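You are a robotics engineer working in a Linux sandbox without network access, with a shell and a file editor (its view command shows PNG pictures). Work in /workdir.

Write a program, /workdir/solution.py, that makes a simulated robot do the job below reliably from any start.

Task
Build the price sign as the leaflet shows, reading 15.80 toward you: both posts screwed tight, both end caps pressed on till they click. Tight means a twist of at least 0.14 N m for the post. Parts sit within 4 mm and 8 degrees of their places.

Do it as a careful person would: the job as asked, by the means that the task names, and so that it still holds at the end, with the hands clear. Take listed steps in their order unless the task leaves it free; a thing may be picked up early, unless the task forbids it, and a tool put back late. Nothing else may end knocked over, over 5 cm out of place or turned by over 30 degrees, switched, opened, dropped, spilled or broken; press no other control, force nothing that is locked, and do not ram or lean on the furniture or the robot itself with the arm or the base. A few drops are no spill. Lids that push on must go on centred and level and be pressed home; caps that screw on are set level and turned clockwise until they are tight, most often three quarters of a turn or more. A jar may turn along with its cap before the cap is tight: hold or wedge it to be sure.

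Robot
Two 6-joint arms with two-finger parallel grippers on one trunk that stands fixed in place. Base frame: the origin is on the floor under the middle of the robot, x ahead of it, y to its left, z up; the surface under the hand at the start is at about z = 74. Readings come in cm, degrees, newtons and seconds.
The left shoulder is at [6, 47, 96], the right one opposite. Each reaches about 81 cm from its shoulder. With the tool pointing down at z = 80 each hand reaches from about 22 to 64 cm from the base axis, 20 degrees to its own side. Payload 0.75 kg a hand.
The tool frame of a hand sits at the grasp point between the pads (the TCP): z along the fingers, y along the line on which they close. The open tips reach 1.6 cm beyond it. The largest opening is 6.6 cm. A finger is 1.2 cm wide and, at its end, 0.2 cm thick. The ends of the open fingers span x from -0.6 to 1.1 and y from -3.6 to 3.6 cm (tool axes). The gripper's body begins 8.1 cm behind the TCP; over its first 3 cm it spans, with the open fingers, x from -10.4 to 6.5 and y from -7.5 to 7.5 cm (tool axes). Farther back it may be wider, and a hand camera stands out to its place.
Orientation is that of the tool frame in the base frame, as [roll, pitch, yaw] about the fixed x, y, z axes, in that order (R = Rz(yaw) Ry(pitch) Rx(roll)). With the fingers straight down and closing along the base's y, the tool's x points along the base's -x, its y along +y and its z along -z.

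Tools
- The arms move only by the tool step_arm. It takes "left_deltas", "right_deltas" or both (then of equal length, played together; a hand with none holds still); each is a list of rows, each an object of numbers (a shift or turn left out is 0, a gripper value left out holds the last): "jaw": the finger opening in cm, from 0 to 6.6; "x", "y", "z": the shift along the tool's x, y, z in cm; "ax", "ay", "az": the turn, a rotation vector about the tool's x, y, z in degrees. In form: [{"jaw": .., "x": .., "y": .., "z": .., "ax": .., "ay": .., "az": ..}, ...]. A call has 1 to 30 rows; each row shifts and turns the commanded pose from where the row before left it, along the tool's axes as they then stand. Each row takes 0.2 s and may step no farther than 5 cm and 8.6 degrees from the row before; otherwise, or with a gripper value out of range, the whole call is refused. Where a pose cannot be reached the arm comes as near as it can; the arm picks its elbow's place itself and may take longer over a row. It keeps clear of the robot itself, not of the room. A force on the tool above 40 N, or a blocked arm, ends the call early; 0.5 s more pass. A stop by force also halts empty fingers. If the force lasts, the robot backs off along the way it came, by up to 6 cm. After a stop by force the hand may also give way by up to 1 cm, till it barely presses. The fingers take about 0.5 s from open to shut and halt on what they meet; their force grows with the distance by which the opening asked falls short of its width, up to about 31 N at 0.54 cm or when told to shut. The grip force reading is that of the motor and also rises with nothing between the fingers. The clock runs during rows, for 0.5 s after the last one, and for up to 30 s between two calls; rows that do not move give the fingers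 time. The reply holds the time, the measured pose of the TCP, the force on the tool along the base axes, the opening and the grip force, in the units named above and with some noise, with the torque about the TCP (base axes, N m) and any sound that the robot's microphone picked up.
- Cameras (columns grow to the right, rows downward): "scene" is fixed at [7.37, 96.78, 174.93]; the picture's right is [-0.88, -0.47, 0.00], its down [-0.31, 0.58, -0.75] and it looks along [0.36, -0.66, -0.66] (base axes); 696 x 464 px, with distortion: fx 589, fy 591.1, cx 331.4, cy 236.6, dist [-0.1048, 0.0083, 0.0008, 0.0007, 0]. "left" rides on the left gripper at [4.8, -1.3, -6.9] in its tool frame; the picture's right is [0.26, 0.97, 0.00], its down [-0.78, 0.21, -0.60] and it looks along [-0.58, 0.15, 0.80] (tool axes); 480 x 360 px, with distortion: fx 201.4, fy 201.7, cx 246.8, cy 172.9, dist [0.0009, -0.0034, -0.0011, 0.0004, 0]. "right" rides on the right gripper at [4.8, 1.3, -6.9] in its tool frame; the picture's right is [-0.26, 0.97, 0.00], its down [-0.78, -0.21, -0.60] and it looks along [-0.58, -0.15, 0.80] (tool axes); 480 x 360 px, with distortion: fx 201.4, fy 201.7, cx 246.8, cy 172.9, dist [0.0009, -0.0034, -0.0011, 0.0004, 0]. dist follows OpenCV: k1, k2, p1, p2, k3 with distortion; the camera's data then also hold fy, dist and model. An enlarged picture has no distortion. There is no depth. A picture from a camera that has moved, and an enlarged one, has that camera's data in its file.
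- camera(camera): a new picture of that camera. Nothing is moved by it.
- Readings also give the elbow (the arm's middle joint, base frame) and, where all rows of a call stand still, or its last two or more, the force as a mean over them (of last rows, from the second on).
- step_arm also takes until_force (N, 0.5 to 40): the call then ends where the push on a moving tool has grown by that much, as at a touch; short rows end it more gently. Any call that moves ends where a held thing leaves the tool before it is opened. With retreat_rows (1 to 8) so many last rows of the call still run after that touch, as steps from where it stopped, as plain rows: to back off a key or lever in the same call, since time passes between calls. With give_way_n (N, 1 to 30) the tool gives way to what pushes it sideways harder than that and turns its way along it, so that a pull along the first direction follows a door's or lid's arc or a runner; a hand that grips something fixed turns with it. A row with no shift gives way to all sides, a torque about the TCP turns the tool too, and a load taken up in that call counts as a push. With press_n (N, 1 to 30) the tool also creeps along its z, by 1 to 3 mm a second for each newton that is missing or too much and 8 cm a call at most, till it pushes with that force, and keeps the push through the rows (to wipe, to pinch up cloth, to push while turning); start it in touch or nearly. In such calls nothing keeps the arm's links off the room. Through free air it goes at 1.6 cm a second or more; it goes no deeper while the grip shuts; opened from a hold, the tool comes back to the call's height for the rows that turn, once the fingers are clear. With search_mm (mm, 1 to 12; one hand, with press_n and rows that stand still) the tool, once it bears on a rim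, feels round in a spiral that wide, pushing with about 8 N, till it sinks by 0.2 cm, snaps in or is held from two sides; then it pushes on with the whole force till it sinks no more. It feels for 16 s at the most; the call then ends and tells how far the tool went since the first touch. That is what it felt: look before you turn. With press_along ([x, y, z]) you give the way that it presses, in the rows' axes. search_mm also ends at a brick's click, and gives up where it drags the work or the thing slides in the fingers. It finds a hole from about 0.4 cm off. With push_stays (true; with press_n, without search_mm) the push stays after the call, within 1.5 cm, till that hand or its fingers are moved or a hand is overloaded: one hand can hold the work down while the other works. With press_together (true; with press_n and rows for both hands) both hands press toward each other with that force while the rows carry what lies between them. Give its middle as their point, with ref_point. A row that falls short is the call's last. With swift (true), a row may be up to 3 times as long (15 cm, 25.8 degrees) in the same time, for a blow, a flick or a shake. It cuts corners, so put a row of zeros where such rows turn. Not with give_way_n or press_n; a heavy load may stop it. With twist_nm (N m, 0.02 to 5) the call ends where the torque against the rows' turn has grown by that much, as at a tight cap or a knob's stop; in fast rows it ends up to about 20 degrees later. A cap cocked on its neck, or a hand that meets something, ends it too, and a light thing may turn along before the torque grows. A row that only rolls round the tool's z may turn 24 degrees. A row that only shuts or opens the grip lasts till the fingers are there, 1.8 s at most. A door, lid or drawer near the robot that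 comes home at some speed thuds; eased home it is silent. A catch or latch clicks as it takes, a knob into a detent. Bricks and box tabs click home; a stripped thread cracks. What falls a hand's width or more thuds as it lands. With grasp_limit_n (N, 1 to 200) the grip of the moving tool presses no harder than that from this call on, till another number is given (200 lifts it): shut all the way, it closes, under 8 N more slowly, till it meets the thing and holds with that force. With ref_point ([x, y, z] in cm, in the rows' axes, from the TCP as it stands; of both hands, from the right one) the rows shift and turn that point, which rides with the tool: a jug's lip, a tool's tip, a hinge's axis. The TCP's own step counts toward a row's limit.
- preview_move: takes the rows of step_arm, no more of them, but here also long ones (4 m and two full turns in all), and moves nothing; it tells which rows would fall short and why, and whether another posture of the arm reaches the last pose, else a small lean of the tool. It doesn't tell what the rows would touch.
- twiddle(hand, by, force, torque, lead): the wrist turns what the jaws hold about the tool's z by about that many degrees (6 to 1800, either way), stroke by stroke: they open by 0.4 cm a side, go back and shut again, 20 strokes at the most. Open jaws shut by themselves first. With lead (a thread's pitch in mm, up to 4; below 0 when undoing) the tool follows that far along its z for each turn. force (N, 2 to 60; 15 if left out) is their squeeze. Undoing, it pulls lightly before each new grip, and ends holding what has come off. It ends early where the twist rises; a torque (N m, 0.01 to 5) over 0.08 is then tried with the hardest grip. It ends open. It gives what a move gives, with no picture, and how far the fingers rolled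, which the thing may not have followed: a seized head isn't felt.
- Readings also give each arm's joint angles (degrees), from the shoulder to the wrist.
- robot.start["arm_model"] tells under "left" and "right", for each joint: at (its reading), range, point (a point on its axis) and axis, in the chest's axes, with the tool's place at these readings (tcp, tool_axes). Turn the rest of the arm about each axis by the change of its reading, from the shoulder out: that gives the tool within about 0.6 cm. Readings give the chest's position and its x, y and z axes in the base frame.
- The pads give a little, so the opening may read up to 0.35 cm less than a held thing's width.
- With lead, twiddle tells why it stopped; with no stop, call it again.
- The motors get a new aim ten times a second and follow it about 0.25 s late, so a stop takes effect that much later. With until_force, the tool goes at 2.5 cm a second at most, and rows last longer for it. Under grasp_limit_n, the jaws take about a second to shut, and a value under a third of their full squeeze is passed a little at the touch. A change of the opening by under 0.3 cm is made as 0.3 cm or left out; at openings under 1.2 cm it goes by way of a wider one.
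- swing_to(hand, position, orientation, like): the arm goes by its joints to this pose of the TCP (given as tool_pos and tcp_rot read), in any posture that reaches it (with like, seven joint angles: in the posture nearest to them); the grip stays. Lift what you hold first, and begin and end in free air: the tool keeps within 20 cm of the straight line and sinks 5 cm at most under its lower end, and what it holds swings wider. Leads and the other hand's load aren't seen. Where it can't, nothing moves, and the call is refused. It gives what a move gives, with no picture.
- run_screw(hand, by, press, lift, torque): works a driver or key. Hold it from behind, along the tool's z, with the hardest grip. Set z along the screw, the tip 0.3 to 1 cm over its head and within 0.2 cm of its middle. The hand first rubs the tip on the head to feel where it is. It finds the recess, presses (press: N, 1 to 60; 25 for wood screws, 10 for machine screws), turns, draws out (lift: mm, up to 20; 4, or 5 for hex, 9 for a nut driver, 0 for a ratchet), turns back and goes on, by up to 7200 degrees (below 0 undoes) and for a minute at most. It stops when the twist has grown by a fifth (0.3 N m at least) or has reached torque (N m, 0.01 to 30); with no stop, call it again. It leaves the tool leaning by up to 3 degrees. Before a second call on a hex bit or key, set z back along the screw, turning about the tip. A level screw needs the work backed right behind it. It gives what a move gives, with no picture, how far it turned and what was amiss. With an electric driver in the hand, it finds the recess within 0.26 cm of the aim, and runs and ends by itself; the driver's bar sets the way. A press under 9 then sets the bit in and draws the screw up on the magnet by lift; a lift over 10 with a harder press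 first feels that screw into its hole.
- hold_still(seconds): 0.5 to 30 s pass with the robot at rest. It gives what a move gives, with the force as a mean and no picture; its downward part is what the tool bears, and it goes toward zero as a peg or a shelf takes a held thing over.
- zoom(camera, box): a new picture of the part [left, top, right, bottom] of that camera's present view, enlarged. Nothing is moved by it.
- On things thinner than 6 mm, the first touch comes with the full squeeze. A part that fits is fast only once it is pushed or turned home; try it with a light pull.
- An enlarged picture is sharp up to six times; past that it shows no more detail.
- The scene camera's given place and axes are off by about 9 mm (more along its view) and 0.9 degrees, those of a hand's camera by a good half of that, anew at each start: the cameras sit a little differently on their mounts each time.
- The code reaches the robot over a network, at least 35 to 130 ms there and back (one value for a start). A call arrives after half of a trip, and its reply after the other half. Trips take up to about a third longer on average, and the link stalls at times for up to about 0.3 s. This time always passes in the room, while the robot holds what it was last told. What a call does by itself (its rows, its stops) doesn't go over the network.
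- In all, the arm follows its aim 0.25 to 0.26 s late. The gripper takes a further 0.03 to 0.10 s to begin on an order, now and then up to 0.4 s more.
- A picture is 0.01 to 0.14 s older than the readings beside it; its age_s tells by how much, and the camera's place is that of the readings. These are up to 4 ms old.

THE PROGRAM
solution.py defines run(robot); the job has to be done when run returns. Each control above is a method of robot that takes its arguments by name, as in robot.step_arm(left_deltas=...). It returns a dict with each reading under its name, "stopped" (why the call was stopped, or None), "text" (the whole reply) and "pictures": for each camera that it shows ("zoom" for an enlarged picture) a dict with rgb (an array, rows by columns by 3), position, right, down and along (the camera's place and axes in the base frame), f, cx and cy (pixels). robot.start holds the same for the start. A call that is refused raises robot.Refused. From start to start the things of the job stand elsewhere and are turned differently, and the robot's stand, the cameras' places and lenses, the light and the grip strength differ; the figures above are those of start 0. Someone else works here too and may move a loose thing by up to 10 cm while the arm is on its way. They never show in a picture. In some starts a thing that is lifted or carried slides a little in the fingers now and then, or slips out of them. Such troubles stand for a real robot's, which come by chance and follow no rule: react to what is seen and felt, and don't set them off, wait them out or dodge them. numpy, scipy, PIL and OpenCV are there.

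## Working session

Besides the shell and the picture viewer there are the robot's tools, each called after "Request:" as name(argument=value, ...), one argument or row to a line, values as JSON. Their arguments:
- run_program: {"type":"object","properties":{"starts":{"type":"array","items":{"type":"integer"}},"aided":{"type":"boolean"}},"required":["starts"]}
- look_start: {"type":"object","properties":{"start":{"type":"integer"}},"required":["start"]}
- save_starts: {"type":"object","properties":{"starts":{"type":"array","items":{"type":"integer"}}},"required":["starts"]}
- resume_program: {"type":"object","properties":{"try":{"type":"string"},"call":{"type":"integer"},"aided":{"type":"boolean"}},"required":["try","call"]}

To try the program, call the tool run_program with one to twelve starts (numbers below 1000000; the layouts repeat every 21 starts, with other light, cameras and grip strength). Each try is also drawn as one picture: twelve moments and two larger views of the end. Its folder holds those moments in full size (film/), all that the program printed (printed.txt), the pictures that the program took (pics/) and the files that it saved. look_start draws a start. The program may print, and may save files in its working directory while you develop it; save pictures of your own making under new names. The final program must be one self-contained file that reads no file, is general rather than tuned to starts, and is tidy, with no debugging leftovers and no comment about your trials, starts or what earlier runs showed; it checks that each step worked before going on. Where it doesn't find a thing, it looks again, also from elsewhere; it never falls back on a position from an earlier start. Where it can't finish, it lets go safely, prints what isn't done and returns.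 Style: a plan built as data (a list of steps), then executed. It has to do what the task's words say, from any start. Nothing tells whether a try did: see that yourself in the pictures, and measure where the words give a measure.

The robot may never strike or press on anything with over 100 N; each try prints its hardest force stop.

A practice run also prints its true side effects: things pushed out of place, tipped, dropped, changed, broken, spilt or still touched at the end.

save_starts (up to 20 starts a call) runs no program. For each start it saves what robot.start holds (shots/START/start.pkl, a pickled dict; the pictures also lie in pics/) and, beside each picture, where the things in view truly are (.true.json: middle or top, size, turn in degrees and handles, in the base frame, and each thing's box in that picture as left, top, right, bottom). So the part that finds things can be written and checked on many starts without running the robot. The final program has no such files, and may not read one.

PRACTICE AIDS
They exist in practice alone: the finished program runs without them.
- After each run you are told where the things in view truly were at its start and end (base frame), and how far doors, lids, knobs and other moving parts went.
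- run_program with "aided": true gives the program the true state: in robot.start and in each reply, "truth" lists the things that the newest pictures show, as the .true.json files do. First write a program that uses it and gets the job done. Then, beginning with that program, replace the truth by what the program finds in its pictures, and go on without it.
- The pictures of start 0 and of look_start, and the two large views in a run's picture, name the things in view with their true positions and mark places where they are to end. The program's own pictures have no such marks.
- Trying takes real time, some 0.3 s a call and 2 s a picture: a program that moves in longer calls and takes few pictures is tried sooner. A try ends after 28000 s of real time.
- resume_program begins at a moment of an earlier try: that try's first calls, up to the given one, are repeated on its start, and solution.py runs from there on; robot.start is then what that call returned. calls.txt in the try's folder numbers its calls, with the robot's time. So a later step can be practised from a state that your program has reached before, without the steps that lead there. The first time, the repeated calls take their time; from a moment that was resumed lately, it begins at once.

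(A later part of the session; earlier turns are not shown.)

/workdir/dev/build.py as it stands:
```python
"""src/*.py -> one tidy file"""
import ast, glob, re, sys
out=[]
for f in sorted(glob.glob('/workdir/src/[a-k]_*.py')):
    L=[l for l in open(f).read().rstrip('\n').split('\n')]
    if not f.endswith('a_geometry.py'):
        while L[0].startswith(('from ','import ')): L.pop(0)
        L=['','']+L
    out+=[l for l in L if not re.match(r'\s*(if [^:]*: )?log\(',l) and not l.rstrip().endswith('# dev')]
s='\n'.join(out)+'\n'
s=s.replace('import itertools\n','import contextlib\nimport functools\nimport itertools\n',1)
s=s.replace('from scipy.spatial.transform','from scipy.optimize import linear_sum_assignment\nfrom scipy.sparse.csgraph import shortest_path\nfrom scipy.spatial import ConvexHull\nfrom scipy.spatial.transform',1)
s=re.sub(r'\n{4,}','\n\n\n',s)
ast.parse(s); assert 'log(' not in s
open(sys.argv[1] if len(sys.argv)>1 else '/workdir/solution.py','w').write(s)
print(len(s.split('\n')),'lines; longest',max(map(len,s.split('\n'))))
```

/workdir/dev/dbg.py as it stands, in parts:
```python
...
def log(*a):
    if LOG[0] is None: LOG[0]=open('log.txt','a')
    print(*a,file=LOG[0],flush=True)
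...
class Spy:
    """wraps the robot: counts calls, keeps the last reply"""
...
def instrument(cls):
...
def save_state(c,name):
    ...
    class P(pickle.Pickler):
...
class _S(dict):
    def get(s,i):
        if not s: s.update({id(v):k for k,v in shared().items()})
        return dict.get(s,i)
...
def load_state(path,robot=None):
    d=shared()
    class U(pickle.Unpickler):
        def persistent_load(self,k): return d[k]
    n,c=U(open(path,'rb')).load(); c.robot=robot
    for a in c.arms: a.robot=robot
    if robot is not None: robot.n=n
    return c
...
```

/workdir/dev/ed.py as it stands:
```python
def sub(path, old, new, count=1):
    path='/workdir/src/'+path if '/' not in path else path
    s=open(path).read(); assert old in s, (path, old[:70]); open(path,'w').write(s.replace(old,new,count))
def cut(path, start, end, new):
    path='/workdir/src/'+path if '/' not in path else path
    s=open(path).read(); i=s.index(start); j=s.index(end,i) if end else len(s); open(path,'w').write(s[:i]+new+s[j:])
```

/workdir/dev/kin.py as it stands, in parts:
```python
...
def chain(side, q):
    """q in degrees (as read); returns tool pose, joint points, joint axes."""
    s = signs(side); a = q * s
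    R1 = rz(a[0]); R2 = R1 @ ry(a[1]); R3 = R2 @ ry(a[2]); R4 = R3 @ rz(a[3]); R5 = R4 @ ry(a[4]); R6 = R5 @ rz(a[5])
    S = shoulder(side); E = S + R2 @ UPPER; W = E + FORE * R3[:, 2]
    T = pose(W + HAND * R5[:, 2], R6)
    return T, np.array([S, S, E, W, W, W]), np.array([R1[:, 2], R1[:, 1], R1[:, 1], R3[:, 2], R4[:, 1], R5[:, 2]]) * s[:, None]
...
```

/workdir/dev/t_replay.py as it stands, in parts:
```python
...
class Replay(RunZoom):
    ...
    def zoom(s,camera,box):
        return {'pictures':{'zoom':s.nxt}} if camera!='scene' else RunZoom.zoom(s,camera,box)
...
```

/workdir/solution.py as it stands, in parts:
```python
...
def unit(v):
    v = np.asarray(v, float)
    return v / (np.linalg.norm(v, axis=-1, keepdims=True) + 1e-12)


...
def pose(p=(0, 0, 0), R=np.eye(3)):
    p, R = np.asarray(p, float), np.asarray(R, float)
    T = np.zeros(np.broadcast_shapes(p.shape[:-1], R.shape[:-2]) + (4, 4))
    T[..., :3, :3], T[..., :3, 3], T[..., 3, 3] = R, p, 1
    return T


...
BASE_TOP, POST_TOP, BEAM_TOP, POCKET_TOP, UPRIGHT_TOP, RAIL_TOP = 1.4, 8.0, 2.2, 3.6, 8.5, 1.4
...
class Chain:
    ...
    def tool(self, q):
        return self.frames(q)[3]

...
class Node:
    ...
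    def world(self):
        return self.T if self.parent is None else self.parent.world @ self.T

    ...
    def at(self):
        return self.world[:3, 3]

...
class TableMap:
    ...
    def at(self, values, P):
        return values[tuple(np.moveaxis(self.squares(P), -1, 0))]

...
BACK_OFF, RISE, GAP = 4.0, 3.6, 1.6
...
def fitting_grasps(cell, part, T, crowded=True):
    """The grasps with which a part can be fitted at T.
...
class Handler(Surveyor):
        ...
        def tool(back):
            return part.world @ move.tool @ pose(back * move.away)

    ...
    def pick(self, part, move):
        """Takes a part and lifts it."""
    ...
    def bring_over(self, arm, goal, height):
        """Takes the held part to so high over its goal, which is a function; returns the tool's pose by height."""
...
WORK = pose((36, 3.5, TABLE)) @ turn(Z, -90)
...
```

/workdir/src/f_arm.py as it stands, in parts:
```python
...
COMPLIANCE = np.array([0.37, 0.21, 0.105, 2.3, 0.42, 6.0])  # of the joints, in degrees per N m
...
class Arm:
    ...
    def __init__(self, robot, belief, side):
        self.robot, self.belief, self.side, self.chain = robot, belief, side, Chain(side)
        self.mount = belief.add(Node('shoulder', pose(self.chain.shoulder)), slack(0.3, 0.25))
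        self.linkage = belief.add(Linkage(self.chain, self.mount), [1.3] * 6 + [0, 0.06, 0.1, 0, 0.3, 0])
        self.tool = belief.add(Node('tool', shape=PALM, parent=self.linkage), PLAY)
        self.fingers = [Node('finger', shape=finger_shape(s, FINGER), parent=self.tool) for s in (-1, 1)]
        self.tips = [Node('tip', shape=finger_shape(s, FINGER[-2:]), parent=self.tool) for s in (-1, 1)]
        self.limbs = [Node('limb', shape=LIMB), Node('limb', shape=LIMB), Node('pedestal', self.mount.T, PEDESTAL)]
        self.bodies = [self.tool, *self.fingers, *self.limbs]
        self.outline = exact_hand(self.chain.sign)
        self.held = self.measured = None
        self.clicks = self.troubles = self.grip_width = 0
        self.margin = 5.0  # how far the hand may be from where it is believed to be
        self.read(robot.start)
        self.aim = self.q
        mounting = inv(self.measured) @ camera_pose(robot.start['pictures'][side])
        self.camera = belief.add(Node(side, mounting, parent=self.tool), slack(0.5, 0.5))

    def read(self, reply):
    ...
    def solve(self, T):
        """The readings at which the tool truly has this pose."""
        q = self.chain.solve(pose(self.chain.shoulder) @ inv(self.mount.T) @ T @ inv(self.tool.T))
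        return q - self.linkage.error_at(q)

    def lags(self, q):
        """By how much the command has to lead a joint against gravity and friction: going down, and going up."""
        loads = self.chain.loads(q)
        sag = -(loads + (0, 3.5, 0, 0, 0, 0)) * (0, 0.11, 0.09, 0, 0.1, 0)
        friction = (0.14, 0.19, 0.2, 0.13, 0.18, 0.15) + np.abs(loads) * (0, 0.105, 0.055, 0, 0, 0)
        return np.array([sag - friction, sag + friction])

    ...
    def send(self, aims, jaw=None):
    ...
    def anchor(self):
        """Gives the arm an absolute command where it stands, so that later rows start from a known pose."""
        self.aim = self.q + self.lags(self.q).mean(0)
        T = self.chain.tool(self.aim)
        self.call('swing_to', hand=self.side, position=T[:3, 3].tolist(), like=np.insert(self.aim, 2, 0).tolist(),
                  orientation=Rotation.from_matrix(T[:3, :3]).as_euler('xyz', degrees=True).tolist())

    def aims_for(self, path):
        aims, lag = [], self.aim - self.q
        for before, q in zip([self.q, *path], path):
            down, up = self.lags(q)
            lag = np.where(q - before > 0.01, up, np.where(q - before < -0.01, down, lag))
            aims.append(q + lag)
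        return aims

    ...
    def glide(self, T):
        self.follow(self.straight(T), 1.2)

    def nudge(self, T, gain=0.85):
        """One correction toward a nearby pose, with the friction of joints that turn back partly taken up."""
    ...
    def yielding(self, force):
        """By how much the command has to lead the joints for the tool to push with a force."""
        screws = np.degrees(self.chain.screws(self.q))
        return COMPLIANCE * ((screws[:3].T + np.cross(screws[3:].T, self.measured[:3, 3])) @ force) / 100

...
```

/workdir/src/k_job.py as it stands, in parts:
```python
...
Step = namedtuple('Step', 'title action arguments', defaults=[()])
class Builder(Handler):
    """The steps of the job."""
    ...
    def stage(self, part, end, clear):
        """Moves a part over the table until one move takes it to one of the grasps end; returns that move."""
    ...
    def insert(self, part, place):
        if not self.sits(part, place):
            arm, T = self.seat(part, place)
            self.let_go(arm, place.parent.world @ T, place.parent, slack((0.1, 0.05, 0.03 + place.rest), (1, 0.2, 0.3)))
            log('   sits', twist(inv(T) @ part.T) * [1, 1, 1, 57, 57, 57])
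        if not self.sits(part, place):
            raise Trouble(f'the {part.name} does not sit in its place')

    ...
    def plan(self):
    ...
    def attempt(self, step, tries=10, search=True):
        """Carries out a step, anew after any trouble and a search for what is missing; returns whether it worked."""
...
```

```bash
cd /workdir && sed -n 40,66p src/h_grasps.py | cut -c1-200; grep -n "^RISE\|RISE =\|RISE," src/*.py | head -5; grep -n "yielding" src/*.py; grep -n "finger_force" src/*.py; cat dev/dbg.py | head -70
```

```text
    def skewed(self, degrees):
        return (self.spins @ (about(self.points, turn(X, degrees)) @ self.plain)[:, None]).reshape(-1, 4, 4)

    def by_family(self, costs):
        return costs.reshape(*costs.shape[:-1], -1, len(self.spins)).min(-1)


def along_x(xs, z):
    return [np.array([x, 0, z]) for x in xs]


KINDS = {
    'post': Kind(POST, [(Y, 2.5, [z * Z for z in (1.6, 3.0, 4.2, 5.4, 6.8)], 0.65, 0), (Y, 2.5, [2.4 * Z, 5.8 * Z], 0.25, 2)],
                 4.1 * Z, 24, (Z, X), (15, 30, 42)),
    'cap': Kind(CAP, [(Y, 2.2, [1.1 * Z], 0.55, 0)], 1.1 * Z, 24, (Z, X, -Z)),
    'tile': Kind(TILE, [(Y, 1.0, along_x((-0.7, 0, 0.7), 5.0), 0.8, 0), (X, 3.6, [z * Z for z in (1.5, 3.1, 4.7)], 0.1, 1)],
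                 3.1 * Z, 1, (Z, Y, -Y, X, -X, -Z), (6,)),
    'frame': Kind(FRAME, [(Y, 2.8, along_x((-4.5, -2.5, -0.6, 1.5, 3.5), 1.2), 0.55, 0)], (-0.6, 0, 2.4), 1, (Z, Y, -Y), (8,)),
    'rail': Kind(RAIL, [(Y, 2.8, along_x((0, 2, 4, 6), 0.9), 0.4, 0)], 0.9 * Z, 2, (Z, Y), (8, 16)),
    'card': Kind(CARD, [(Y, 0.5, along_x((-2.5, 0, 2.5), 6.0), 1.0, 0)], 3.75 * Z, 1, (Z,), (4, 8, 12, 16, 19, 22, 25)),
}
FROM_ABOVE = (KINDS['post'].tools[:, 2, 2] < -0.999) & (KINDS['post'].tools[:, 2, 3] > 7)


class Part(Node):
    """A thing that gets carried."""
src/h_grasps.py:6:BACK_OFF, RISE, GAP = 4.0, 3.6, 1.6
src/j_skills.py:151:        for goal, step in ((1.15, 0.25), (RISE, 0.8)):
src/f_arm.py:163:    def yielding(self, force):
src/f_arm.py:173:        per_newton, clicks, force, moved = self.yielding(-Z), self.clicks, 0.0, np.inf
src/k_job.py:60:                    arm.send([aims[k] + arm.yielding(shares[k] * force - weight * Z) for k in some])
"""development helpers: logging, overlays, truth"""
import sys, pickle, os, time
sys.path.insert(0,'/workdir/src')
from g_cell import *
from PIL import Image
np.set_printoptions(precision=2,suppress=True,linewidth=200)
LOG=[None]
def log(*a):
    if LOG[0] is None: LOG[0]=open('log.txt','a')
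    print(*a,file=LOG[0],flush=True)
def overlay(view, bodies, others=None, k=2, gain=190):
    img=np.clip((view.raw.clip(0)**0.75)*gain,0,255).astype(np.uint8)
    img=cv2.resize(img,None,fx=k,fy=k,interpolation=cv2.INTER_CUBIC)
    if view.blind.any():
        cs,_=cv2.findContours(cv2.resize(view.blind,None,fx=k,fy=k,interpolation=cv2.INTER_NEAREST),cv2.RETR_LIST,cv2.CHAIN_APPROX_SIMPLE)
        cv2.drawContours(img,cs,-1,(90,90,255),1)
    bodies=[b for b in bodies if view.shows(b)]
    for b in bodies:
        p=Edges(view,b,bodies if others is None else others,gap=5,most=2000)
        for uv,o in zip(p.uv,p.outer):
            x,y=(uv+0.5)*k-0.5
            cv2.circle(img,(int(round(x*8)),int(round(y*8))),8,(0,255,0) if o else (0,255,255),-1,cv2.LINE_AA,3)
    return img
def sheet(imgs, cols, out='/tmp/m.png', scale=1):
    h=max(i.shape[0] for i in imgs); w=max(i.shape[1] for i in imgs); rows=(len(imgs)+cols-1)//cols
    W=np.zeros((h*rows,w*cols,3),np.uint8)
    for j,i in enumerate(imgs): W[(j//cols)*h:(j//cols)*h+i.shape[0],(j%cols)*w:(j%cols)*w+i.shape[1]]=i
    if scale!=1: W=cv2.resize(W,None,fx=scale,fy=scale,interpolation=cv2.INTER_AREA)
    Image.fromarray(W).save(out)
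class Spy:
    """wraps the robot: counts calls, keeps the last reply"""
    def __init__(s,robot): s.robot=robot; s.start=robot.start; s.Refused=robot.Refused; s.n=0; s.last=robot.start; s.truth={}
    def __getattr__(s,name):
        f=getattr(s.robot,name)
        def g(**kw):
            s.n+=1; r=f(**kw); s.last=r
            if r.get('truth'): s.truth=r['truth']
            if r.get('stopped') or name in ('twiddle',) or 'press_n' in kw or 'heard' in r.get('text','') or 'click' in r.get('text','') or 'thud' in r.get('text','') or r.get('sound'):
                log(f'  [{s.n} {name}]', {k:v for k,v in kw.items() if 'deltas' not in k}, (r.get('stopped') or '')[:90], '|', [l for l in r['text'].split('\n') if not l.startswith(('left','right','chest','stopped'))])
            return r
        return g
NV=[0]
def instrument(cls):
    old=cls.take_in
    def take_in(self,view):
        t=time.time(); marks=old(self,view); NV[0]+=1
        os.makedirs('v',exist_ok=True)
        Image.fromarray(overlay(view,self.things,k=1)).save(f'v/{NV[0]:03d}.jpg',quality=90)
        log(f'  v{NV[0]:03d} [{self.robot.n}] {view.camera.name} f{view.f:.0f} %.1fs'%(time.time()-t),' '.join(f'{b.name}:{m:.2f}' for b,m in marks.items() if m<0.75 or b.parent in [a.tool for a in self.arms]),'(%d)'%len(marks))
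        return marks
    cls.take_in=take_in

import builtins; builtins.log=log
def save_state(c,name):
    r=c.robot; n=r.n; c.robot=None
    for a in c.arms: a.robot=None
    import io
    class P(pickle.Pickler):
        def persistent_id(self,o): return SHARED.get(id(o))
    with open(f'{name}.pkl','wb') as f: P(f).dump((n,c))
    c.robot=r
    for a in c.arms: a.robot=r
    log(f'== saved {name} at call {n}')
def shared():
    import h_grasps as H
    d={k:v for k,v in vars(H).items() if isinstance(v,H.Shape)}; d.update({'K'+k:v for k,v in H.KINDS.items()}); return d
class _S(dict):
    def get(s,i):
        if not s: s.update({id(v):k for k,v in shared().items()})
        return dict.get(s,i)
```

```bash
cd /workdir && python3 - <<'E'
import sys; sys.path.insert(0,'dev')
from ed import sub
sub('f_arm.py','''    def yielding(self, force):
        """By how much the command has to lead the joints for the tool to push with a force."""
        screws = np.degrees(self.chain.screws(self.q))
        return COMPLIANCE * ((screws[:3].T + np.cross(screws[3:].T, self.measured[:3, 3])) @ force) / 100
''','''    def yielding(self, force, offset=0.0):
        """By how much the command has to lead the joints for the tool to push with a force, so far off the TCP."""
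        screws = np.degrees(self.chain.screws(self.q))
        return COMPLIANCE * ((screws[:3].T + np.cross(screws[3:].T, self.measured[:3, 3] + offset)) @ force) / 100
''')
E
cat > dev/stub_ease.py <<'E'
import sys, os; sys.path.insert(0,'/workdir/dev')
from drive import *
VAR={1022:'A',337:'A',344:'A',400:'A',350:'B',377:'B',1010:'B',1016:'C',1014:'C'}
def run(robot):
    robot=Spy(robot); instrument(Cell); c=Builder(robot); P=c.plan()
    var=VAR.get(int(os.getcwd().split('start')[-1]),'A')
    todo=P[:5]+[s for s in P if s.title in('lay the frame ready','lay the rail ready')][-2:]
    for step in todo:
        log('##',step.title,robot.n)
        if not c.attempt(step): return
    save_state(c,'ready')
    place=P[-2].arguments[1]; T=WORK@pose((BASE_TOP+POST_TOP)*Z)@place.T
    def truth(tag):
        robot.zoom(camera='right',box=[0,0,480,360]); t=[t for t in robot.truth if t['name']=='offer card']
        a=c.right
        log('   T',tag,a.tool.at,a.jaw,robot.last['right_finger_force'],'F',a.force.round(),'card',*([t[0]['centre'],t[0]['tilt'],t[0]['foot_top_z']] if t else []))
    def ease_out(arm):
        start, lean = arm.tool.world, arm.held.world[:3, 2] * (1, 1, 0)
        side=unit(lean); truth('light '+var)
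        lead=arm.yielding(-11*min(1,np.linalg.norm(lean)/0.2)*side,-6.2*Z)
        log('   T lead',lead)
        slope={'A':0.45,'B':0.1,'C':0.3}[var]
        if var=='C': lead=lead*0.7
        hs=np.arange(0.4,RISE+0.1,0.4)
        path=arm.solve(np.array([pose(h*Z+slope*min(h,1.6)*side)@start for h in hs]))
        aims=np.array(arm.aims_for(path))+lead
        rows=arm.rows([arm.aim+lead]); rows[0]['jaw']=0.0; arm.aim=arm.aim+lead
        arm.step(rows+[{}],grasp_limit_n=200); truth('firm')
        for h,aim in zip(hs,aims):
            try: arm.send([aim])
            except Trouble as e: log('   T STOP')
            truth('%.1f'%h)
        arm.anchor(); truth('anchored')
    c.ease_out=ease_out
    def fetch():
        move=c.stage(c.card,fitting_grasps(c,c.card,T),False); c.pick(c.card,move)
        c.bring_over(move.arm,lambda:T@move.spin,2.4); truth('brought')
    log('## card',robot.n)
    log('## result',c.attempt(Step('fetch the card',fetch),1),robot.n)
E
cp dev/stub_ease.py solution.py
grep -n "def attempt" -A32 src/k_job.py; python3 -c "
for s in (1022,337,344,400,350,377,1010,1016,1014): print(s,s%21,end='; ')"
```

```text
251:    def attempt(self, step, tries=10, search=True):
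252-        """Carries out a step, anew after any trouble and a search for what is missing; returns whether it worked."""
253-        last = None
254-        for _ in range(tries):
255-            try:
256-                if last is not None:
257-                    self.recover(last)
258-                if last is not None and search:
259-                    self.survey()
260-                step.action(*step.arguments)
261-                return True
262-            except (Trouble, self.robot.Refused, ValueError) as trouble:
263-                print(f'Trying to {step.title}: {trouble}')
264-                log('!! TROUBLE', step.title, ':', str(trouble)[:200])
265-                last = trouble
266-        return False
267-
268-
269-def run(robot):
270-    builder = Builder(robot)
271-    plan = builder.plan()
272-    done = list(itertools.takewhile(builder.attempt, plan))
273-    if len(done) == len(plan):
274-        print('The sign is built.')
275-    else:
276-        print('Not done:', '; '.join(dict.fromkeys(step.title for step in plan[len(done):])))
277-        builder.attempt(Step('let go and stand clear', builder.stand_clear), 4, search=False)
1022 14; 337 1; 344 8; 400 1; 350 14; 377 20; 1010 2; 1016 8; 1014 6; 
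```

Request:
run_program(
  starts=[1022,337,344,350,377,1016],
  aided=true,
)

```text
start 1022: the program crashed; ended at 221 s after 161 calls; force stops 0; side effects: ps card is still touched; picture: runs/059_start1022/film.png
truly, at the start (base frame, cm): sign frame middle [50.2, -22.9, 79.5], turned 94.0 degrees; figure one tile middle [56.5, 31.9, 77.6], turned -90.0 degrees; figure five tile middle [63.5, 42.7, 77.6], turned -90.0 degrees; point tile middle [56.5, 37.3, 77.6], turned -90.0 degrees; figure eight tile middle [56.5, 48.1, 77.6], turned -90.0 degrees; figure zero tile middle [63.5, 48.1, 77.6], turned -90.0 degrees; top rail middle [61.1, -22.7, 75.4], turned -88.0 degrees; offer card middle [69.0, -20.0, 78.1], turned -90.0 degrees; post middle [38.4, 42.7, 75.2], turned 50.0 degrees; post middle [48.5, 3.0, 75.2], turned 63.0 degrees; end cap middle [47.8, 17.0, 75.1], turned 159.0 degrees; end cap middle [55.8, 18.0, 75.1], turned 27.0 degrees; sign base middle [65.0, 10.0, 75.2], turned -90.0 degrees; figure nine tile middle [63.5, 31.9, 77.6], turned -90.0 degrees; figure three tile middle [56.5, 42.7, 77.6], turned -90.0 degrees
truly, at the end (base frame, cm): sign frame middle [35.3, -37.1, 79.5], turned 91.0 degrees; figure one tile middle [56.5, 31.9, 77.6], turned -90.0 degrees; figure five tile middle [63.5, 42.7, 77.6], turned -90.0 degrees; point tile middle [56.5, 37.3, 77.6], turned -90.0 degrees; figure eight tile middle [56.5, 48.1, 77.6], turned -90.0 degrees; figure zero tile middle [63.5, 48.1, 77.6], turned -90.0 degrees; top rail middle [54.5, -39.6, 75.4], turned 107.0 degrees; offer card middle [69.0, -20.0, 78.2], turned -90.0 degrees; post middle [38.4, 42.7, 75.2], turned 50.0 degrees; post middle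 [48.5, 3.0, 75.2], turned 63.0 degrees; end cap middle [47.8, 17.0, 75.1], turned 159.0 degrees; end cap middle [55.8, 18.0, 75.1], turned 27.0 degrees; sign base middle [65.0, 10.0, 75.2], turned -90.0 degrees
Traceback (most recent call last):
  File "solution.py", line 39, in run
    log('## result',c.attempt(Step('fetch the card',fetch),1),robot.n)
                    ~~~~~~~~~^^^^^^^^^^^^^^^^^^^^^^^^^^^^^^^^
  File "/workdir/src/k_job.py", line 260, in attempt
    step.action(*step.arguments)
    ~~~~~~~~~~~^^^^^^^^^^^^^^^^^
  File "solution.py", line 36, in fetch
    move=c.stage(c.card,fitting_grasps(c,c.card,T),False); c.pick(c.card,move)
                                                           ~~~~~~^^^^^^^^^^^^^
  File "/workdir/src/j_skills.py", line 138, in pick
    self.ease_out(arm)
    ~~~~~~~~~~~~~^^^^^
  File "solution.py", line 19, in ease_out
    side=unit(lean); truth('light '+var)
                     ~~~~~^^^^^^^^^^^^^^
  File "solution.py", line 16, in truth
    log('   T',tag,a.tool.at,a.jaw,robot.last['right_finger_force'],'F',a.force.round(),'card',*([t[0]['centre'],t[0]['tilt'],t[0]['foot_top_z']] if t else []))
                                   ~~~~~~~~~~^^^^^^^^^^^^^^^^^^^^^^
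KeyError: 'right_finger_force'

start 337: the program crashed; ended at 237 s after 160 calls; force stops 0; side effects: ps card is still touched; picture: runs/059_start337/film.png
truly, at the start (base frame, cm): sign frame middle [48.8, -20.1, 79.5], turned -68.0 degrees; figure one tile middle [56.5, 31.9, 77.6], turned -90.0 degrees; figure five tile middle [63.5, 42.7, 77.6], turned -90.0 degrees; point tile middle [56.5, 37.3, 77.6], turned -90.0 degrees; figure eight tile middle [56.5, 48.1, 77.6], turned -90.0 degrees; figure zero tile middle [63.5, 48.1, 77.6], turned -90.0 degrees; top rail middle [60.2, -21.3, 75.4], turned -85.0 degrees; offer card middle [69.0, -20.0, 78.1], turned -90.0 degrees; post middle [46.2, 44.2, 75.2], turned -129.0 degrees; post middle [50.4, 2.4, 75.2], turned -15.0 degrees; end cap middle [48.1, 21.6, 75.1], turned -46.0 degrees; end cap middle [53.8, 16.1, 75.1], turned 63.0 degrees; sign base middle [65.0, 10.0, 75.2], turned -90.0 degrees; figure nine tile middle [63.5, 31.9, 77.6], turned -90.0 degrees
truly, at the end (base frame, cm): sign frame middle [33.1, -35.5, 79.5], turned 84.0 degrees; figure one tile middle [56.5, 31.9, 77.6], turned -90.0 degrees; figure five tile middle [63.5, 42.7, 77.6], turned -90.0 degrees; point tile middle [56.5, 37.3, 77.6], turned -90.0 degrees; figure eight tile middle [56.5, 48.1, 77.6], turned -90.0 degrees; figure zero tile middle [63.5, 48.1, 77.6], turned -90.0 degrees; top rail middle [51.9, -35.4, 75.4], turned -99.0 degrees; offer card middle [69.2, -20.0, 78.2], turned -90.0 degrees; post middle [46.2, 44.2, 75.2], turned -129.0 degrees; post middle [50.4, 2.4, 75.2], turned -15.0 degrees; end cap middle [48.1, 21.6, 75.1], turned -46.0 degrees; end cap middle [53.8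, 16.1, 75.1], turned 63.0 degrees; sign base middle [65.0, 10.0, 75.2], turned -90.0 degrees
Traceback (most recent call last):
  File "solution.py", line 39, in run
    log('## result',c.attempt(Step('fetch the card',fetch),1),robot.n)
                    ~~~~~~~~~^^^^^^^^^^^^^^^^^^^^^^^^^^^^^^^^
  File "/workdir/src/k_job.py", line 260, in attempt
    step.action(*step.arguments)
    ~~~~~~~~~~~^^^^^^^^^^^^^^^^^
  File "solution.py", line 36, in fetch
    move=c.stage(c.card,fitting_grasps(c,c.card,T),False); c.pick(c.card,move)
                                                           ~~~~~~^^^^^^^^^^^^^
  File "/workdir/src/j_skills.py", line 138, in pick
    self.ease_out(arm)
    ~~~~~~~~~~~~~^^^^^
  File "solution.py", line 19, in ease_out
    side=unit(lean); truth('light '+var)
                     ~~~~~^^^^^^^^^^^^^^
  File "solution.py", line 16, in truth
    log('   T',tag,a.tool.at,a.jaw,robot.last['right_finger_force'],'F',a.force.round(),'card',*([t[0]['centre'],t[0]['tilt'],t[0]['foot_top_z']] if t else []))
                                   ~~~~~~~~~~^^^^^^^^^^^^^^^^^^^^^^
KeyError: 'right_finger_force'

start 344: the program crashed; ended at 209 s after 142 calls; force stops 0; side effects: ps card is still touched; picture: runs/059_start344/film.png
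truly, at the start (base frame, cm): sign frame middle [54.6, -23.4, 79.5], turned -84.0 degrees; figure one tile middle [56.5, 31.9, 77.6], turned -90.0 degrees; figure five tile middle [63.5, 42.7, 77.6], turned -90.0 degrees; point tile middle [56.5, 37.3, 77.6], turned -90.0 degrees; figure eight tile middle [56.5, 48.1, 77.6], turned -90.0 degrees; figure zero tile middle [63.5, 48.1, 77.6], turned -90.0 degrees; top rail middle [62.6, -25.1, 75.4], turned -92.0 degrees; offer card middle [69.0, -20.0, 78.1], turned -90.0 degrees; post middle [47.2, 38.6, 75.2], turned -149.0 degrees; post middle [44.4, -11.3, 75.2], turned 47.0 degrees; end cap middle [50.2, 14.1, 75.1], turned 15.0 degrees; end cap middle [56.6, 4.3, 75.1], turned -163.0 degrees
truly, at the end (base frame, cm): sign frame middle [33.8, -40.7, 79.5], turned -65.0 degrees; figure one tile middle [56.5, 31.9, 77.6], turned -90.0 degrees; figure five tile middle [63.5, 42.7, 77.6], turned -90.0 degrees; point tile middle [56.5, 37.3, 77.6], turned -90.0 degrees; figure eight tile middle [56.5, 48.1, 77.6], turned -90.0 degrees; figure zero tile middle [63.5, 48.1, 77.6], turned -90.0 degrees; top rail middle [62.6, -25.1, 75.4], turned -92.0 degrees; offer card middle [68.9, -19.9, 78.2], turned -90.0 degrees; post middle [47.2, 38.6, 75.2], turned -149.0 degrees; post middle [44.4, -11.3, 75.2], turned 47.0 degrees; end cap middle [50.2, 14.1, 75.1], turned 15.0 degrees; end cap middle [56.6, 4.3, 75.1], turned -163.0 degrees; sign base middle [65.0, 10.0, 75.2], turned -90.0 degrees
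Traceback (most recent call last):
  File "solution.py", line 39, in run
    log('## result',c.attempt(Step('fetch the card',fetch),1),robot.n)
                    ~~~~~~~~~^^^^^^^^^^^^^^^^^^^^^^^^^^^^^^^^
  File "/workdir/src/k_job.py", line 260, in attempt
    step.action(*step.arguments)
    ~~~~~~~~~~~^^^^^^^^^^^^^^^^^
  File "solution.py", line 36, in fetch
    move=c.stage(c.card,fitting_grasps(c,c.card,T),False); c.pick(c.card,move)
                                                           ~~~~~~^^^^^^^^^^^^^
  File "/workdir/src/j_skills.py", line 138, in pick
    self.ease_out(arm)
    ~~~~~~~~~~~~~^^^^^
  File "solution.py", line 19, in ease_out
    side=unit(lean); truth('light '+var)
                     ~~~~~^^^^^^^^^^^^^^
  File "solution.py", line 16, in truth
    log('   T',tag,a.tool.at,a.jaw,robot.last['right_finger_force'],'F',a.force.round(),'card',*([t[0]['centre'],t[0]['tilt'],t[0]['foot_top_z']] if t else []))
                                   ~~~~~~~~~~^^^^^^^^^^^^^^^^^^^^^^
KeyError: 'right_finger_force'

start 350: the program crashed; ended at 224 s after 161 calls; force stops 0; side effects: ps card is still touched; picture: runs/059_start350/film.png
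truly, at the start (base frame, cm): sign frame middle [50.2, -22.9, 79.5], turned 94.0 degrees; figure one tile middle [56.5, 31.9, 77.6], turned -90.0 degrees; figure five tile middle [63.5, 42.7, 77.6], turned -90.0 degrees; point tile middle [56.5, 37.3, 77.6], turned -90.0 degrees; figure eight tile middle [56.5, 48.1, 77.6], turned -90.0 degrees; figure zero tile middle [63.5, 48.1, 77.6], turned -90.0 degrees; top rail middle [61.1, -22.7, 75.4], turned -88.0 degrees; offer card middle [69.0, -20.0, 78.1], turned -90.0 degrees; post middle [38.4, 42.7, 75.2], turned 50.0 degrees; post middle [48.5, 3.0, 75.2], turned 64.0 degrees; end cap middle [47.8, 17.0, 75.1], turned 159.0 degrees; end cap middle [55.8, 18.0, 75.1], turned 27.0 degrees; sign base middle [65.0, 10.0, 75.2], turned -90.0 degrees; figure nine tile middle [63.5, 31.9, 77.6], turned -90.0 degrees
truly, at the end (base frame, cm): sign frame middle [36.7, -40.7, 79.5], turned -81.0 degrees; figure one tile middle [56.5, 31.9, 77.6], turned -90.0 degrees; figure five tile middle [63.5, 42.7, 77.6], turned -90.0 degrees; point tile middle [56.5, 37.3, 77.6], turned -90.0 degrees; figure eight tile middle [56.5, 48.1, 77.6], turned -90.0 degrees; figure zero tile middle [63.5, 48.1, 77.6], turned -90.0 degrees; top rail middle [50.7, -36.2, 75.4], turned -85.0 degrees; offer card middle [69.0, -19.9, 78.2], turned -90.0 degrees; post middle [38.4, 42.7, 75.2], turned 50.0 degrees; post middle [48.5, 3.0, 75.2], turned 64.0 degrees; end cap middle [47.8, 17.0, 75.1], turned 159.0 degrees; end cap middle [55.8, 18.0, 75.1], turned 27.0 degrees; sign base middle [65.0, 10.0, 75.2], turned -90.0 degrees
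Traceback (most recent call last):
  File "solution.py", line 39, in run
    log('## result',c.attempt(Step('fetch the card',fetch),1),robot.n)
                    ~~~~~~~~~^^^^^^^^^^^^^^^^^^^^^^^^^^^^^^^^
  File "/workdir/src/k_job.py", line 260, in attempt
    step.action(*step.arguments)
    ~~~~~~~~~~~^^^^^^^^^^^^^^^^^
  File "solution.py", line 36, in fetch
    move=c.stage(c.card,fitting_grasps(c,c.card,T),False); c.pick(c.card,move)
                                                           ~~~~~~^^^^^^^^^^^^^
  File "/workdir/src/j_skills.py", line 138, in pick
    self.ease_out(arm)
    ~~~~~~~~~~~~~^^^^^
  File "solution.py", line 19, in ease_out
    side=unit(lean); truth('light '+var)
                     ~~~~~^^^^^^^^^^^^^^
  File "solution.py", line 16, in truth
    log('   T',tag,a.tool.at,a.jaw,robot.last['right_finger_force'],'F',a.force.round(),'card',*([t[0]['centre'],t[0]['tilt'],t[0]['foot_top_z']] if t else []))
                                   ~~~~~~~~~~^^^^^^^^^^^^^^^^^^^^^^
KeyError: 'right_finger_force'

start 377: the program crashed; ended at 253 s after 181 calls; force stops 0; side effects: ps card is still touched; picture: runs/059_start377/film.png
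truly, at the start (base frame, cm): sign frame middle [34.9, -7.6, 79.5], turned -91.0 degrees; figure one tile middle [56.5, 31.9, 77.6], turned -90.0 degrees; figure five tile middle [63.5, 42.7, 77.6], turned -90.0 degrees; point tile middle [56.5, 37.3, 77.6], turned -90.0 degrees; figure eight tile middle [56.5, 48.1, 77.6], turned -90.0 degrees; figure zero tile middle [63.5, 48.1, 77.6], turned -90.0 degrees; top rail middle [46.1, -17.8, 75.4], turned 100.0 degrees; offer card middle [69.0, -20.0, 78.1], turned -90.0 degrees; post middle [45.4, 21.4, 75.2], turned -1.0 degrees; post middle [50.0, 5.2, 75.2], turned -130.0 degrees; end cap middle [49.5, 35.1, 75.1], turned 166.0 degrees; end cap middle [51.3, 12.8, 75.1], turned -37.0 degrees; figure three tile middle [56.5, 42.7, 77.6], turned -90.0 degrees; figure nine tile middle [63.5, 31.9, 77.6], turned -90.0 degrees; figure six tile middle [63.5, 37.3, 77.6], turned -90.0 degrees; sign base middle [65.0, 10.0, 75.2], turned -90.0 degrees
truly, at the end (base frame, cm): sign frame middle [38.0, -46.2, 79.5], turned -45.0 degrees; figure one tile middle [56.5, 31.9, 77.6], turned -90.0 degrees; figure five tile middle [63.5, 42.7, 77.6], turned -90.0 degrees; point tile middle [56.5, 37.3, 77.6], turned -90.0 degrees; figure eight tile middle [56.5, 48.1, 77.6], turned -90.0 degrees; figure zero tile middle [63.5, 48.1, 77.6], turned -90.0 degrees; top rail middle [51.9, -38.5, 75.4], turned -45.0 degrees; offer card middle [69.1, -20.0, 78.2], turned -90.0 degrees; post middle [45.4, 21.4, 75.2], turned -1.0 degrees; post middle [50.0, 5.2, 75.2], turned -130.0 degrees; end cap middle [49.5, 35.1, 75.1], turned 166.0 degrees; end cap middle [51.3, 12.8, 75.1], turned -37.0 degrees; sign base middle [65.0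, 10.0, 75.2], turned -90.0 degrees; figure three tile middle [56.5, 42.7, 77.6], turned -90.0 degrees
Trying to lay the frame ready: the right arm was stopped: stopped in row 5 (right hand): the held thing left the tool; the commanded pose is now the measured one
Traceback (most recent call last):
  File "solution.py", line 39, in run
    log('## result',c.attempt(Step('fetch the card',fetch),1),robot.n)
                    ~~~~~~~~~^^^^^^^^^^^^^^^^^^^^^^^^^^^^^^^^
  File "/workdir/src/k_job.py", line 260, in attempt
    step.action(*step.arguments)
    ~~~~~~~~~~~^^^^^^^^^^^^^^^^^
  File "solution.py", line 36, in fetch
    move=c.stage(c.card,fitting_grasps(c,c.card,T),False); c.pick(c.card,move)
                                                           ~~~~~~^^^^^^^^^^^^^
  File "/workdir/src/j_skills.py", line 138, in pick
    self.ease_out(arm)
    ~~~~~~~~~~~~~^^^^^
  File "solution.py", line 19, in ease_out
    side=unit(lean); truth('light '+var)
                     ~~~~~^^^^^^^^^^^^^^
  File "solution.py", line 16, in truth
    log('   T',tag,a.tool.at,a.jaw,robot.last['right_finger_force'],'F',a.force.round(),'card',*([t[0]['centre'],t[0]['tilt'],t[0]['foot_top_z']] if t else []))
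                                   ~~~~~~~~~~^^^^^^^^^^^^^^^^^^^^^^
KeyError: 'right_finger_force'

start 1016: the program crashed; ended at 190 s after 142 calls; force stops 0; side effects: ps card is still touched; picture: runs/059_start1016/film.png
truly, at the start (base frame, cm): sign frame middle [54.6, -23.3, 79.5], turned -84.0 degrees; figure one tile middle [56.5, 31.9, 77.6], turned -90.0 degrees; figure five tile middle [63.5, 42.7, 77.6], turned -90.0 degrees; point tile middle [56.5, 37.3, 77.6], turned -90.0 degrees; figure eight tile middle [56.5, 48.1, 77.6], turned -90.0 degrees; figure zero tile middle [63.5, 48.1, 77.6], turned -90.0 degrees; top rail middle [62.6, -25.1, 75.4], turned -92.0 degrees; offer card middle [69.0, -20.0, 78.1], turned -90.0 degrees; post middle [47.2, 38.6, 75.2], turned -149.0 degrees; post middle [44.4, -11.3, 75.2], turned 47.0 degrees; end cap middle [50.2, 14.2, 75.1], turned 15.0 degrees; end cap middle [56.6, 4.3, 75.1], turned -163.0 degrees; sign base middle [65.0, 10.0, 75.2], turned -90.0 degrees; figure nine tile middle [63.5, 31.9, 77.6], turned -90.0 degrees
truly, at the end (base frame, cm): sign frame middle [38.9, -44.3, 79.5], turned 126.0 degrees; figure one tile middle [56.5, 31.9, 77.6], turned -90.0 degrees; figure five tile middle [63.5, 42.7, 77.6], turned -90.0 degrees; point tile middle [56.5, 37.3, 77.6], turned -90.0 degrees; figure eight tile middle [56.5, 48.1, 77.6], turned -90.0 degrees; figure zero tile middle [63.5, 48.1, 77.6], turned -90.0 degrees; top rail middle [62.6, -25.1, 75.4], turned -92.0 degrees; offer card middle [69.0, -20.0, 78.2], turned -90.0 degrees; post middle [47.2, 38.6, 75.2], turned -149.0 degrees; post middle [44.4, -11.3, 75.2], turned 47.0 degrees; end cap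 middle [50.2, 14.2, 75.1], turned 15.0 degrees; end cap middle [56.6, 4.3, 75.1], turned -163.0 degrees; sign base middle [65.0, 10.0, 75.2], turned -90.0 degrees
Traceback (most recent call last):
  File "solution.py", line 39, in run
    log('## result',c.attempt(Step('fetch the card',fetch),1),robot.n)
                    ~~~~~~~~~^^^^^^^^^^^^^^^^^^^^^^^^^^^^^^^^
  File "/workdir/src/k_job.py", line 260, in attempt
    step.action(*step.arguments)
    ~~~~~~~~~~~^^^^^^^^^^^^^^^^^
  File "solution.py", line 36, in fetch
    move=c.stage(c.card,fitting_grasps(c,c.card,T),False); c.pick(c.card,move)
                                                           ~~~~~~^^^^^^^^^^^^^
  File "/workdir/src/j_skills.py", line 138, in pick
    self.ease_out(arm)
    ~~~~~~~~~~~~~^^^^^
  File "solution.py", line 19, in ease_out
    side=unit(lean); truth('light '+var)
                     ~~~~~^^^^^^^^^^^^^^
  File "solution.py", line 16, in truth
    log('   T',tag,a.tool.at,a.jaw,robot.last['right_finger_force'],'F',a.force.round(),'card',*([t[0]['centre'],t[0]['tilt'],t[0]['foot_top_z']] if t else []))
                                   ~~~~~~~~~~^^^^^^^^^^^^^^^^^^^^^^
KeyError: 'right_finger_force'
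```

```bash
cd /workdir && sed -n '70,100p' dev/dbg.py; grep -n "## card" runs/059_*/log.txt; sed -n '146,162p' runs/059_start1022/calls.txt | cut -c1-120
```

```text
        return dict.get(s,i)
SHARED=_S()
def load_state(path,robot=None):
    d=shared()
    class U(pickle.Unpickler):
        def persistent_load(self,k): return d[k]
    n,c=U(open(path,'rb')).load(); c.robot=robot
    for a in c.arms: a.robot=robot
    if robot is not None: robot.n=n
    return c
def trace_moves():
    old=Arm.nudge
    def nudge(s,T,*a):
        b=s.tool.at-T[:3,3]; old(s,T,*a); log(f'     nudge [{s.robot.n}]',b,'->',s.tool.at-T[:3,3],'%.1f deg'%apart(T,s.tool.world)[1],'F',s.force)
    Arm.nudge=nudge
    og=Arm.glide
    def glide(s,T,*a):
        og(s,T,*a); log(f'     glide [{s.robot.n}]',s.tool.at-T[:3,3],'%.1f deg'%apart(T,s.tool.world)[1],'F',s.force)
    Arm.glide=glide
runs/059_start1016/log.txt:55:## card 128
runs/059_start1022/log.txt:64:## card 149
runs/059_start337/log.txt:68:## card 148
runs/059_start344/log.txt:59:## card 134
runs/059_start350/log.txt:64:## card 152
runs/059_start377/log.txt:74:## card 168
146 202.4 s step_arm
147 204.2 s step_arm
148 206.0 s step_arm
149 206.1 s zoom
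150 206.3 s preview_move
151 213.1 s step_arm
152 213.2 s preview_move
153 214.4 s step_arm
154 214.4 s zoom
155 215.9 s step_arm
156 215.9 s zoom
157 217.4 s step_arm
158 218.2 s step_arm
159 218.9 s step_arm
160 220.9 s step_arm
161 221.0 s zoom
```

```bash
cd /workdir && cat > dev/stub_ease.py <<'E'
import sys, os; sys.path.insert(0,'/workdir/dev')
from drive import *
VAR={1022:'A',337:'A',344:'A',400:'A',350:'B',377:'B',1010:'B',1016:'C',1014:'C'}
def run(robot):
    start=int(os.getcwd().split('start')[-1].split('_')[0]); var=VAR.get(start,'A')
    robot=Spy(robot); instrument(Cell)
    c=load_state(f'/workdir/runs/059_start{start}/ready.pkl',robot); P=c.plan()
    place=P[-2].arguments[1]; T=WORK@pose((BASE_TOP+POST_TOP)*Z)@place.T
    def truth(tag):
        robot.zoom(camera='right',box=[0,0,480,360]); t=[t for t in robot.truth if t['name']=='offer card']
        a=c.right
        log('   T',tag,a.tool.at,a.jaw,'F',a.force.round(),'card',*([t[0]['centre'],t[0]['tilt'],t[0]['foot_top_z']] if t else []))
    def ease_out(arm):
        start, lean = arm.tool.world, arm.held.world[:3, 2] * (1, 1, 0)
        side=unit(lean); truth('light '+var)
        lead=arm.yielding(-11*min(1,np.linalg.norm(lean)/0.2)*side,-6.2*Z)
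        log('   T lead',lead)
        slope={'A':0.45,'B':0.1,'C':0.3}[var]
        if var=='C': lead=lead*0.7
        hs=np.arange(0.4,RISE+0.1,0.4)
        path=arm.solve(np.array([pose(h*Z+slope*min(h,1.6)*side)@start for h in hs]))
        aims=np.array(arm.aims_for(path))+lead
        rows=arm.rows([arm.aim+lead]); rows[0]['jaw']=0.0; arm.aim=arm.aim+lead
        arm.step(rows+[{}],grasp_limit_n=200); truth('firm')
        for h,aim in zip(hs,aims):
            try: arm.send([aim])
            except Trouble as e: log('   T STOP')
            truth('%.1f'%h)
        arm.anchor(); truth('anchored')
    c.ease_out=ease_out
    def fetch():
        move=c.stage(c.card,fitting_grasps(c,c.card,T),False); c.pick(c.card,move)
        c.bring_over(move.arm,lambda:T@move.spin,2.4); truth('brought')
    log('## card',robot.n)
    log('## result',c.attempt(Step('fetch the card',fetch),1),robot.n)
E
cp dev/stub_ease.py solution.py
```

```text
(no output)
```

Request:
resume_program(
  try="059_start1022",
  call=149,
  aided=true,
)

```text
start 1022: the program ran to its end; ended at 240 s after 43 calls; force stops 6, the hardest at 40 N; side effects: ps card is still touched; picture: runs/060_start1022/film.png
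truly, at the start (base frame, cm): sign frame middle [50.2, -22.9, 79.5], turned 94.0 degrees; figure one tile middle [56.5, 31.9, 77.6], turned -90.0 degrees; figure five tile middle [63.5, 42.7, 77.6], turned -90.0 degrees; point tile middle [56.5, 37.3, 77.6], turned -90.0 degrees; figure eight tile middle [56.5, 48.1, 77.6], turned -90.0 degrees; figure zero tile middle [63.5, 48.1, 77.6], turned -90.0 degrees; top rail middle [61.1, -22.7, 75.4], turned -88.0 degrees; offer card middle [69.0, -20.0, 78.1], turned -90.0 degrees; post middle [38.4, 42.7, 75.2], turned 50.0 degrees; post middle [48.5, 3.0, 75.2], turned 63.0 degrees; end cap middle [47.8, 17.0, 75.1], turned 159.0 degrees; end cap middle [55.8, 18.0, 75.1], turned 27.0 degrees; sign base middle [65.0, 10.0, 75.2], turned -90.0 degrees; figure nine tile middle [63.5, 31.9, 77.6], turned -90.0 degrees; figure three tile middle [56.5, 42.7, 77.6], turned -90.0 degrees
truly, at the end (base frame, cm): sign frame middle [35.3, -37.1, 79.5], turned 91.0 degrees; figure one tile middle [56.5, 31.9, 77.6], turned -90.0 degrees; figure five tile middle [63.5, 42.7, 77.6], turned -90.0 degrees; point tile middle [56.5, 37.3, 77.6], turned -90.0 degrees; figure eight tile middle [56.5, 48.1, 77.6], turned -90.0 degrees; figure zero tile middle [63.5, 48.1, 77.6], turned -90.0 degrees; top rail middle [54.5, -39.6, 75.4], turned 107.0 degrees; offer card middle [68.7, -20.4, 78.8], turned -90.0 degrees; post middle [38.4, 42.7, 75.2], turned 50.0 degrees; post middle [48.5, 3.0, 75.2], turned 63.0 degrees; end cap middle [47.8, 17.0, 75.1], turned 159.0 degrees; end cap middle [55.8, 18.0, 75.1], turned 27.0 degrees; sign base middle [65.0, 10.0, 75.2], turned -90.0 degrees
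Trying to fetch the card: the right arm was stopped: stopped in row 4 (right hand): the force on the tool passed its limit at 40 N (the readings are from after the stop); the commanded pose is now the measured one
```

```bash
cd /workdir && d=$(ls -dt runs/* | head -1); echo $d; grep -E " T |jaw|TROUBLE|result" $d/log.txt | cut -c1-170
```

```text
runs/060_start1022
   jaw 1.48 0.5 lean 38.446859662872974 skew 24.999999999973404 q [17. 63. 43. 31. 47. 84.] at [ 0.56 -0.16  6.33]
   T light A [ 68.59 -20.69  80.86] 1.48 F [24.  7. -0.] card [69.1, -20.0, 78.2] 1 [74.4, 81.9]
   T lead [-1.1  -0.48 -0.33 -0.87 -1.1  -2.05]
   T firm [ 68.42 -20.66  80.82] 1.27 F [-14.   1.  -0.] card [69.0, -20.0, 78.2] 1 [74.4, 81.9]
   T 0.4 [ 68.29 -20.7   80.87] 1.22 F [26. 11. -1.] card [68.9, -20.0, 78.2] 2 [74.4, 81.9]
   T 0.8 [ 68.02 -20.71  80.89] 1.12 F [31. 14. -4.] card [68.8, -20.0, 78.2] 4 [74.4, 81.9]
   T STOP
   T 1.2 [ 67.99 -20.72  80.91] 1.09 F [ 6.  1. -0.] card [68.8, -20.0, 78.2] 4 [74.4, 81.9]
   T STOP
   T 1.6 [ 67.98 -20.72  80.93] 1.09 F [-3. -0.  1.] card [68.8, -20.0, 78.2] 4 [74.4, 82.0]
   T STOP
   T 2.0 [ 67.99 -20.73  80.95] 1.09 F [-0.  0. -0.] card [68.8, -20.0, 78.2] 5 [74.4, 82.0]
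   T STOP
   T 2.4 [ 67.98 -20.86  81.11] 1.04 F [-22.  -6.  -1.] card [68.7, -20.1, 78.3] 5 [74.4, 82.3]
   T 2.8 [ 67.93 -20.98  81.22] 1.07 F [ 17.  10. -20.] card [68.7, -20.2, 78.4] 5 [74.3, 82.5]
   T 3.2 [ 67.95 -21.11  81.32] 1.04 F [ 19.   9. -20.] card [68.7, -20.2, 78.5] 6 [74.3, 82.7]
   T STOP
   T 3.6 [ 67.94 -21.21  81.42] 1.01 F [ 2.  0. -2.] card [68.7, -20.3, 78.6] 6 [74.3, 82.9]
   T anchored [ 67.93 -21.19  81.43] 0.99 F [1. 0. 0.] card [68.7, -20.3, 78.6] 6 [74.3, 82.9]
!! TROUBLE fetch the card : the right arm was stopped: stopped in row 4 (right hand): the force on the tool passed its limit at 40 N (the readings are from after the stop
## result False 192
```

```bash
cd /workdir && python3 - <<'E'
import sys; sys.path.insert(0,'dev')
from ed import sub
sub('f_arm.py','''        sag = -(loads + (0, 3.5, 0, 0, 0, 0)) * (0, 0.11, 0.09, 0, 0.1, 0)
''','''        sag = self.strain - (loads + (0, 3.5, 0, 0, 0, 0)) * (0, 0.11, 0.09, 0, 0.1, 0)
''')
sub('f_arm.py','''        self.margin = 5.0  # how far''','''        self.strain = 0.0  # what a load on the tool adds to the lags
        self.margin = 5.0  # how far''')
E
cat > dev/stub_ease.py <<'E'
import sys, os; sys.path.insert(0,'/workdir/dev')
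from drive import *
def run(robot):
    start=int(os.getcwd().split('start')[-1].split('_')[0]); var=eval(open('/workdir/dev/variant.txt').read())
    robot=Spy(robot); instrument(Cell)
    c=load_state(f'/workdir/runs/059_start{start}/ready.pkl',robot); P=c.plan()
    for a in c.arms: a.strain=0.0
    place=P[-2].arguments[1]; T=WORK@pose((BASE_TOP+POST_TOP)*Z)@place.T
    def truth(tag,o=[0,0,0]):
        robot.zoom(camera='right',box=[0,0,480,360]); t=[t for t in robot.truth if t['name']=='offer card']
        a=c.right
        log('   T',tag,a.tool.at-o,a.jaw,'F',a.force.round(),*([t[0]['centre'],t[0]['tilt'],t[0]['foot_top_z'][0]] if t else []))
    def ease_out(arm):
        start, lean = arm.tool.world, arm.held.world[:3, 2] * (1, 1, 0)
        side=unit(lean); truth('light %s'%var); o=start[:3,3]
        for grip,goal,step,slope in var:
            pry=0.35*min(grip,31)*min(1,np.linalg.norm(lean)/0.2)
            old,arm.strain=arm.strain,arm.yielding(pry*(Z-side),-6.2*Z)
            aim=arm.aim+arm.strain-old
            rows=arm.rows([aim]); rows[0]['jaw']=0.0; arm.aim=aim
            if arm.step(rows,grasp_limit_n=grip)['stopped']: arm.anchor(); log('   T STOP')
            truth('grip',o)
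            for _ in range(14):
                rise=arm.tool.at[2]-start[2,3]
                if rise>goal or arm.jaw<0.55: break
                try: arm.nudge(pose((rise+step)*Z+(0.15+slope*np.clip(rise-0.6,0,1.2))*side)@start)
                except Trouble as e: log('   T STOP')
                truth('',o)
        arm.strain=0.0
        arm.grip(0,grasp_limit_n=200); truth('end',o)
        arm.glide(pose(RISE*Z)@start); truth('risen',o)
    c.ease_out=ease_out
    def fetch():
        move=c.stage(c.card,fitting_grasps(c,c.card,T),False); c.pick(c.card,move)
    log('## result',c.attempt(Step('fetch the card',fetch),1),robot.n)
E
cp dev/stub_ease.py solution.py; echo "[(200,3,0.4,0.4)]" > dev/variant.txt
cat > dev/last.sh <<'E'
cd /workdir; for d in $(ls -dt runs/* | head -${1:-1} | tac); do echo $d; grep -E " T |TROUBLE|result" $d/log.txt | cut -c5-150 | tr -s ' '; done
E
```

```text
(no output)
```

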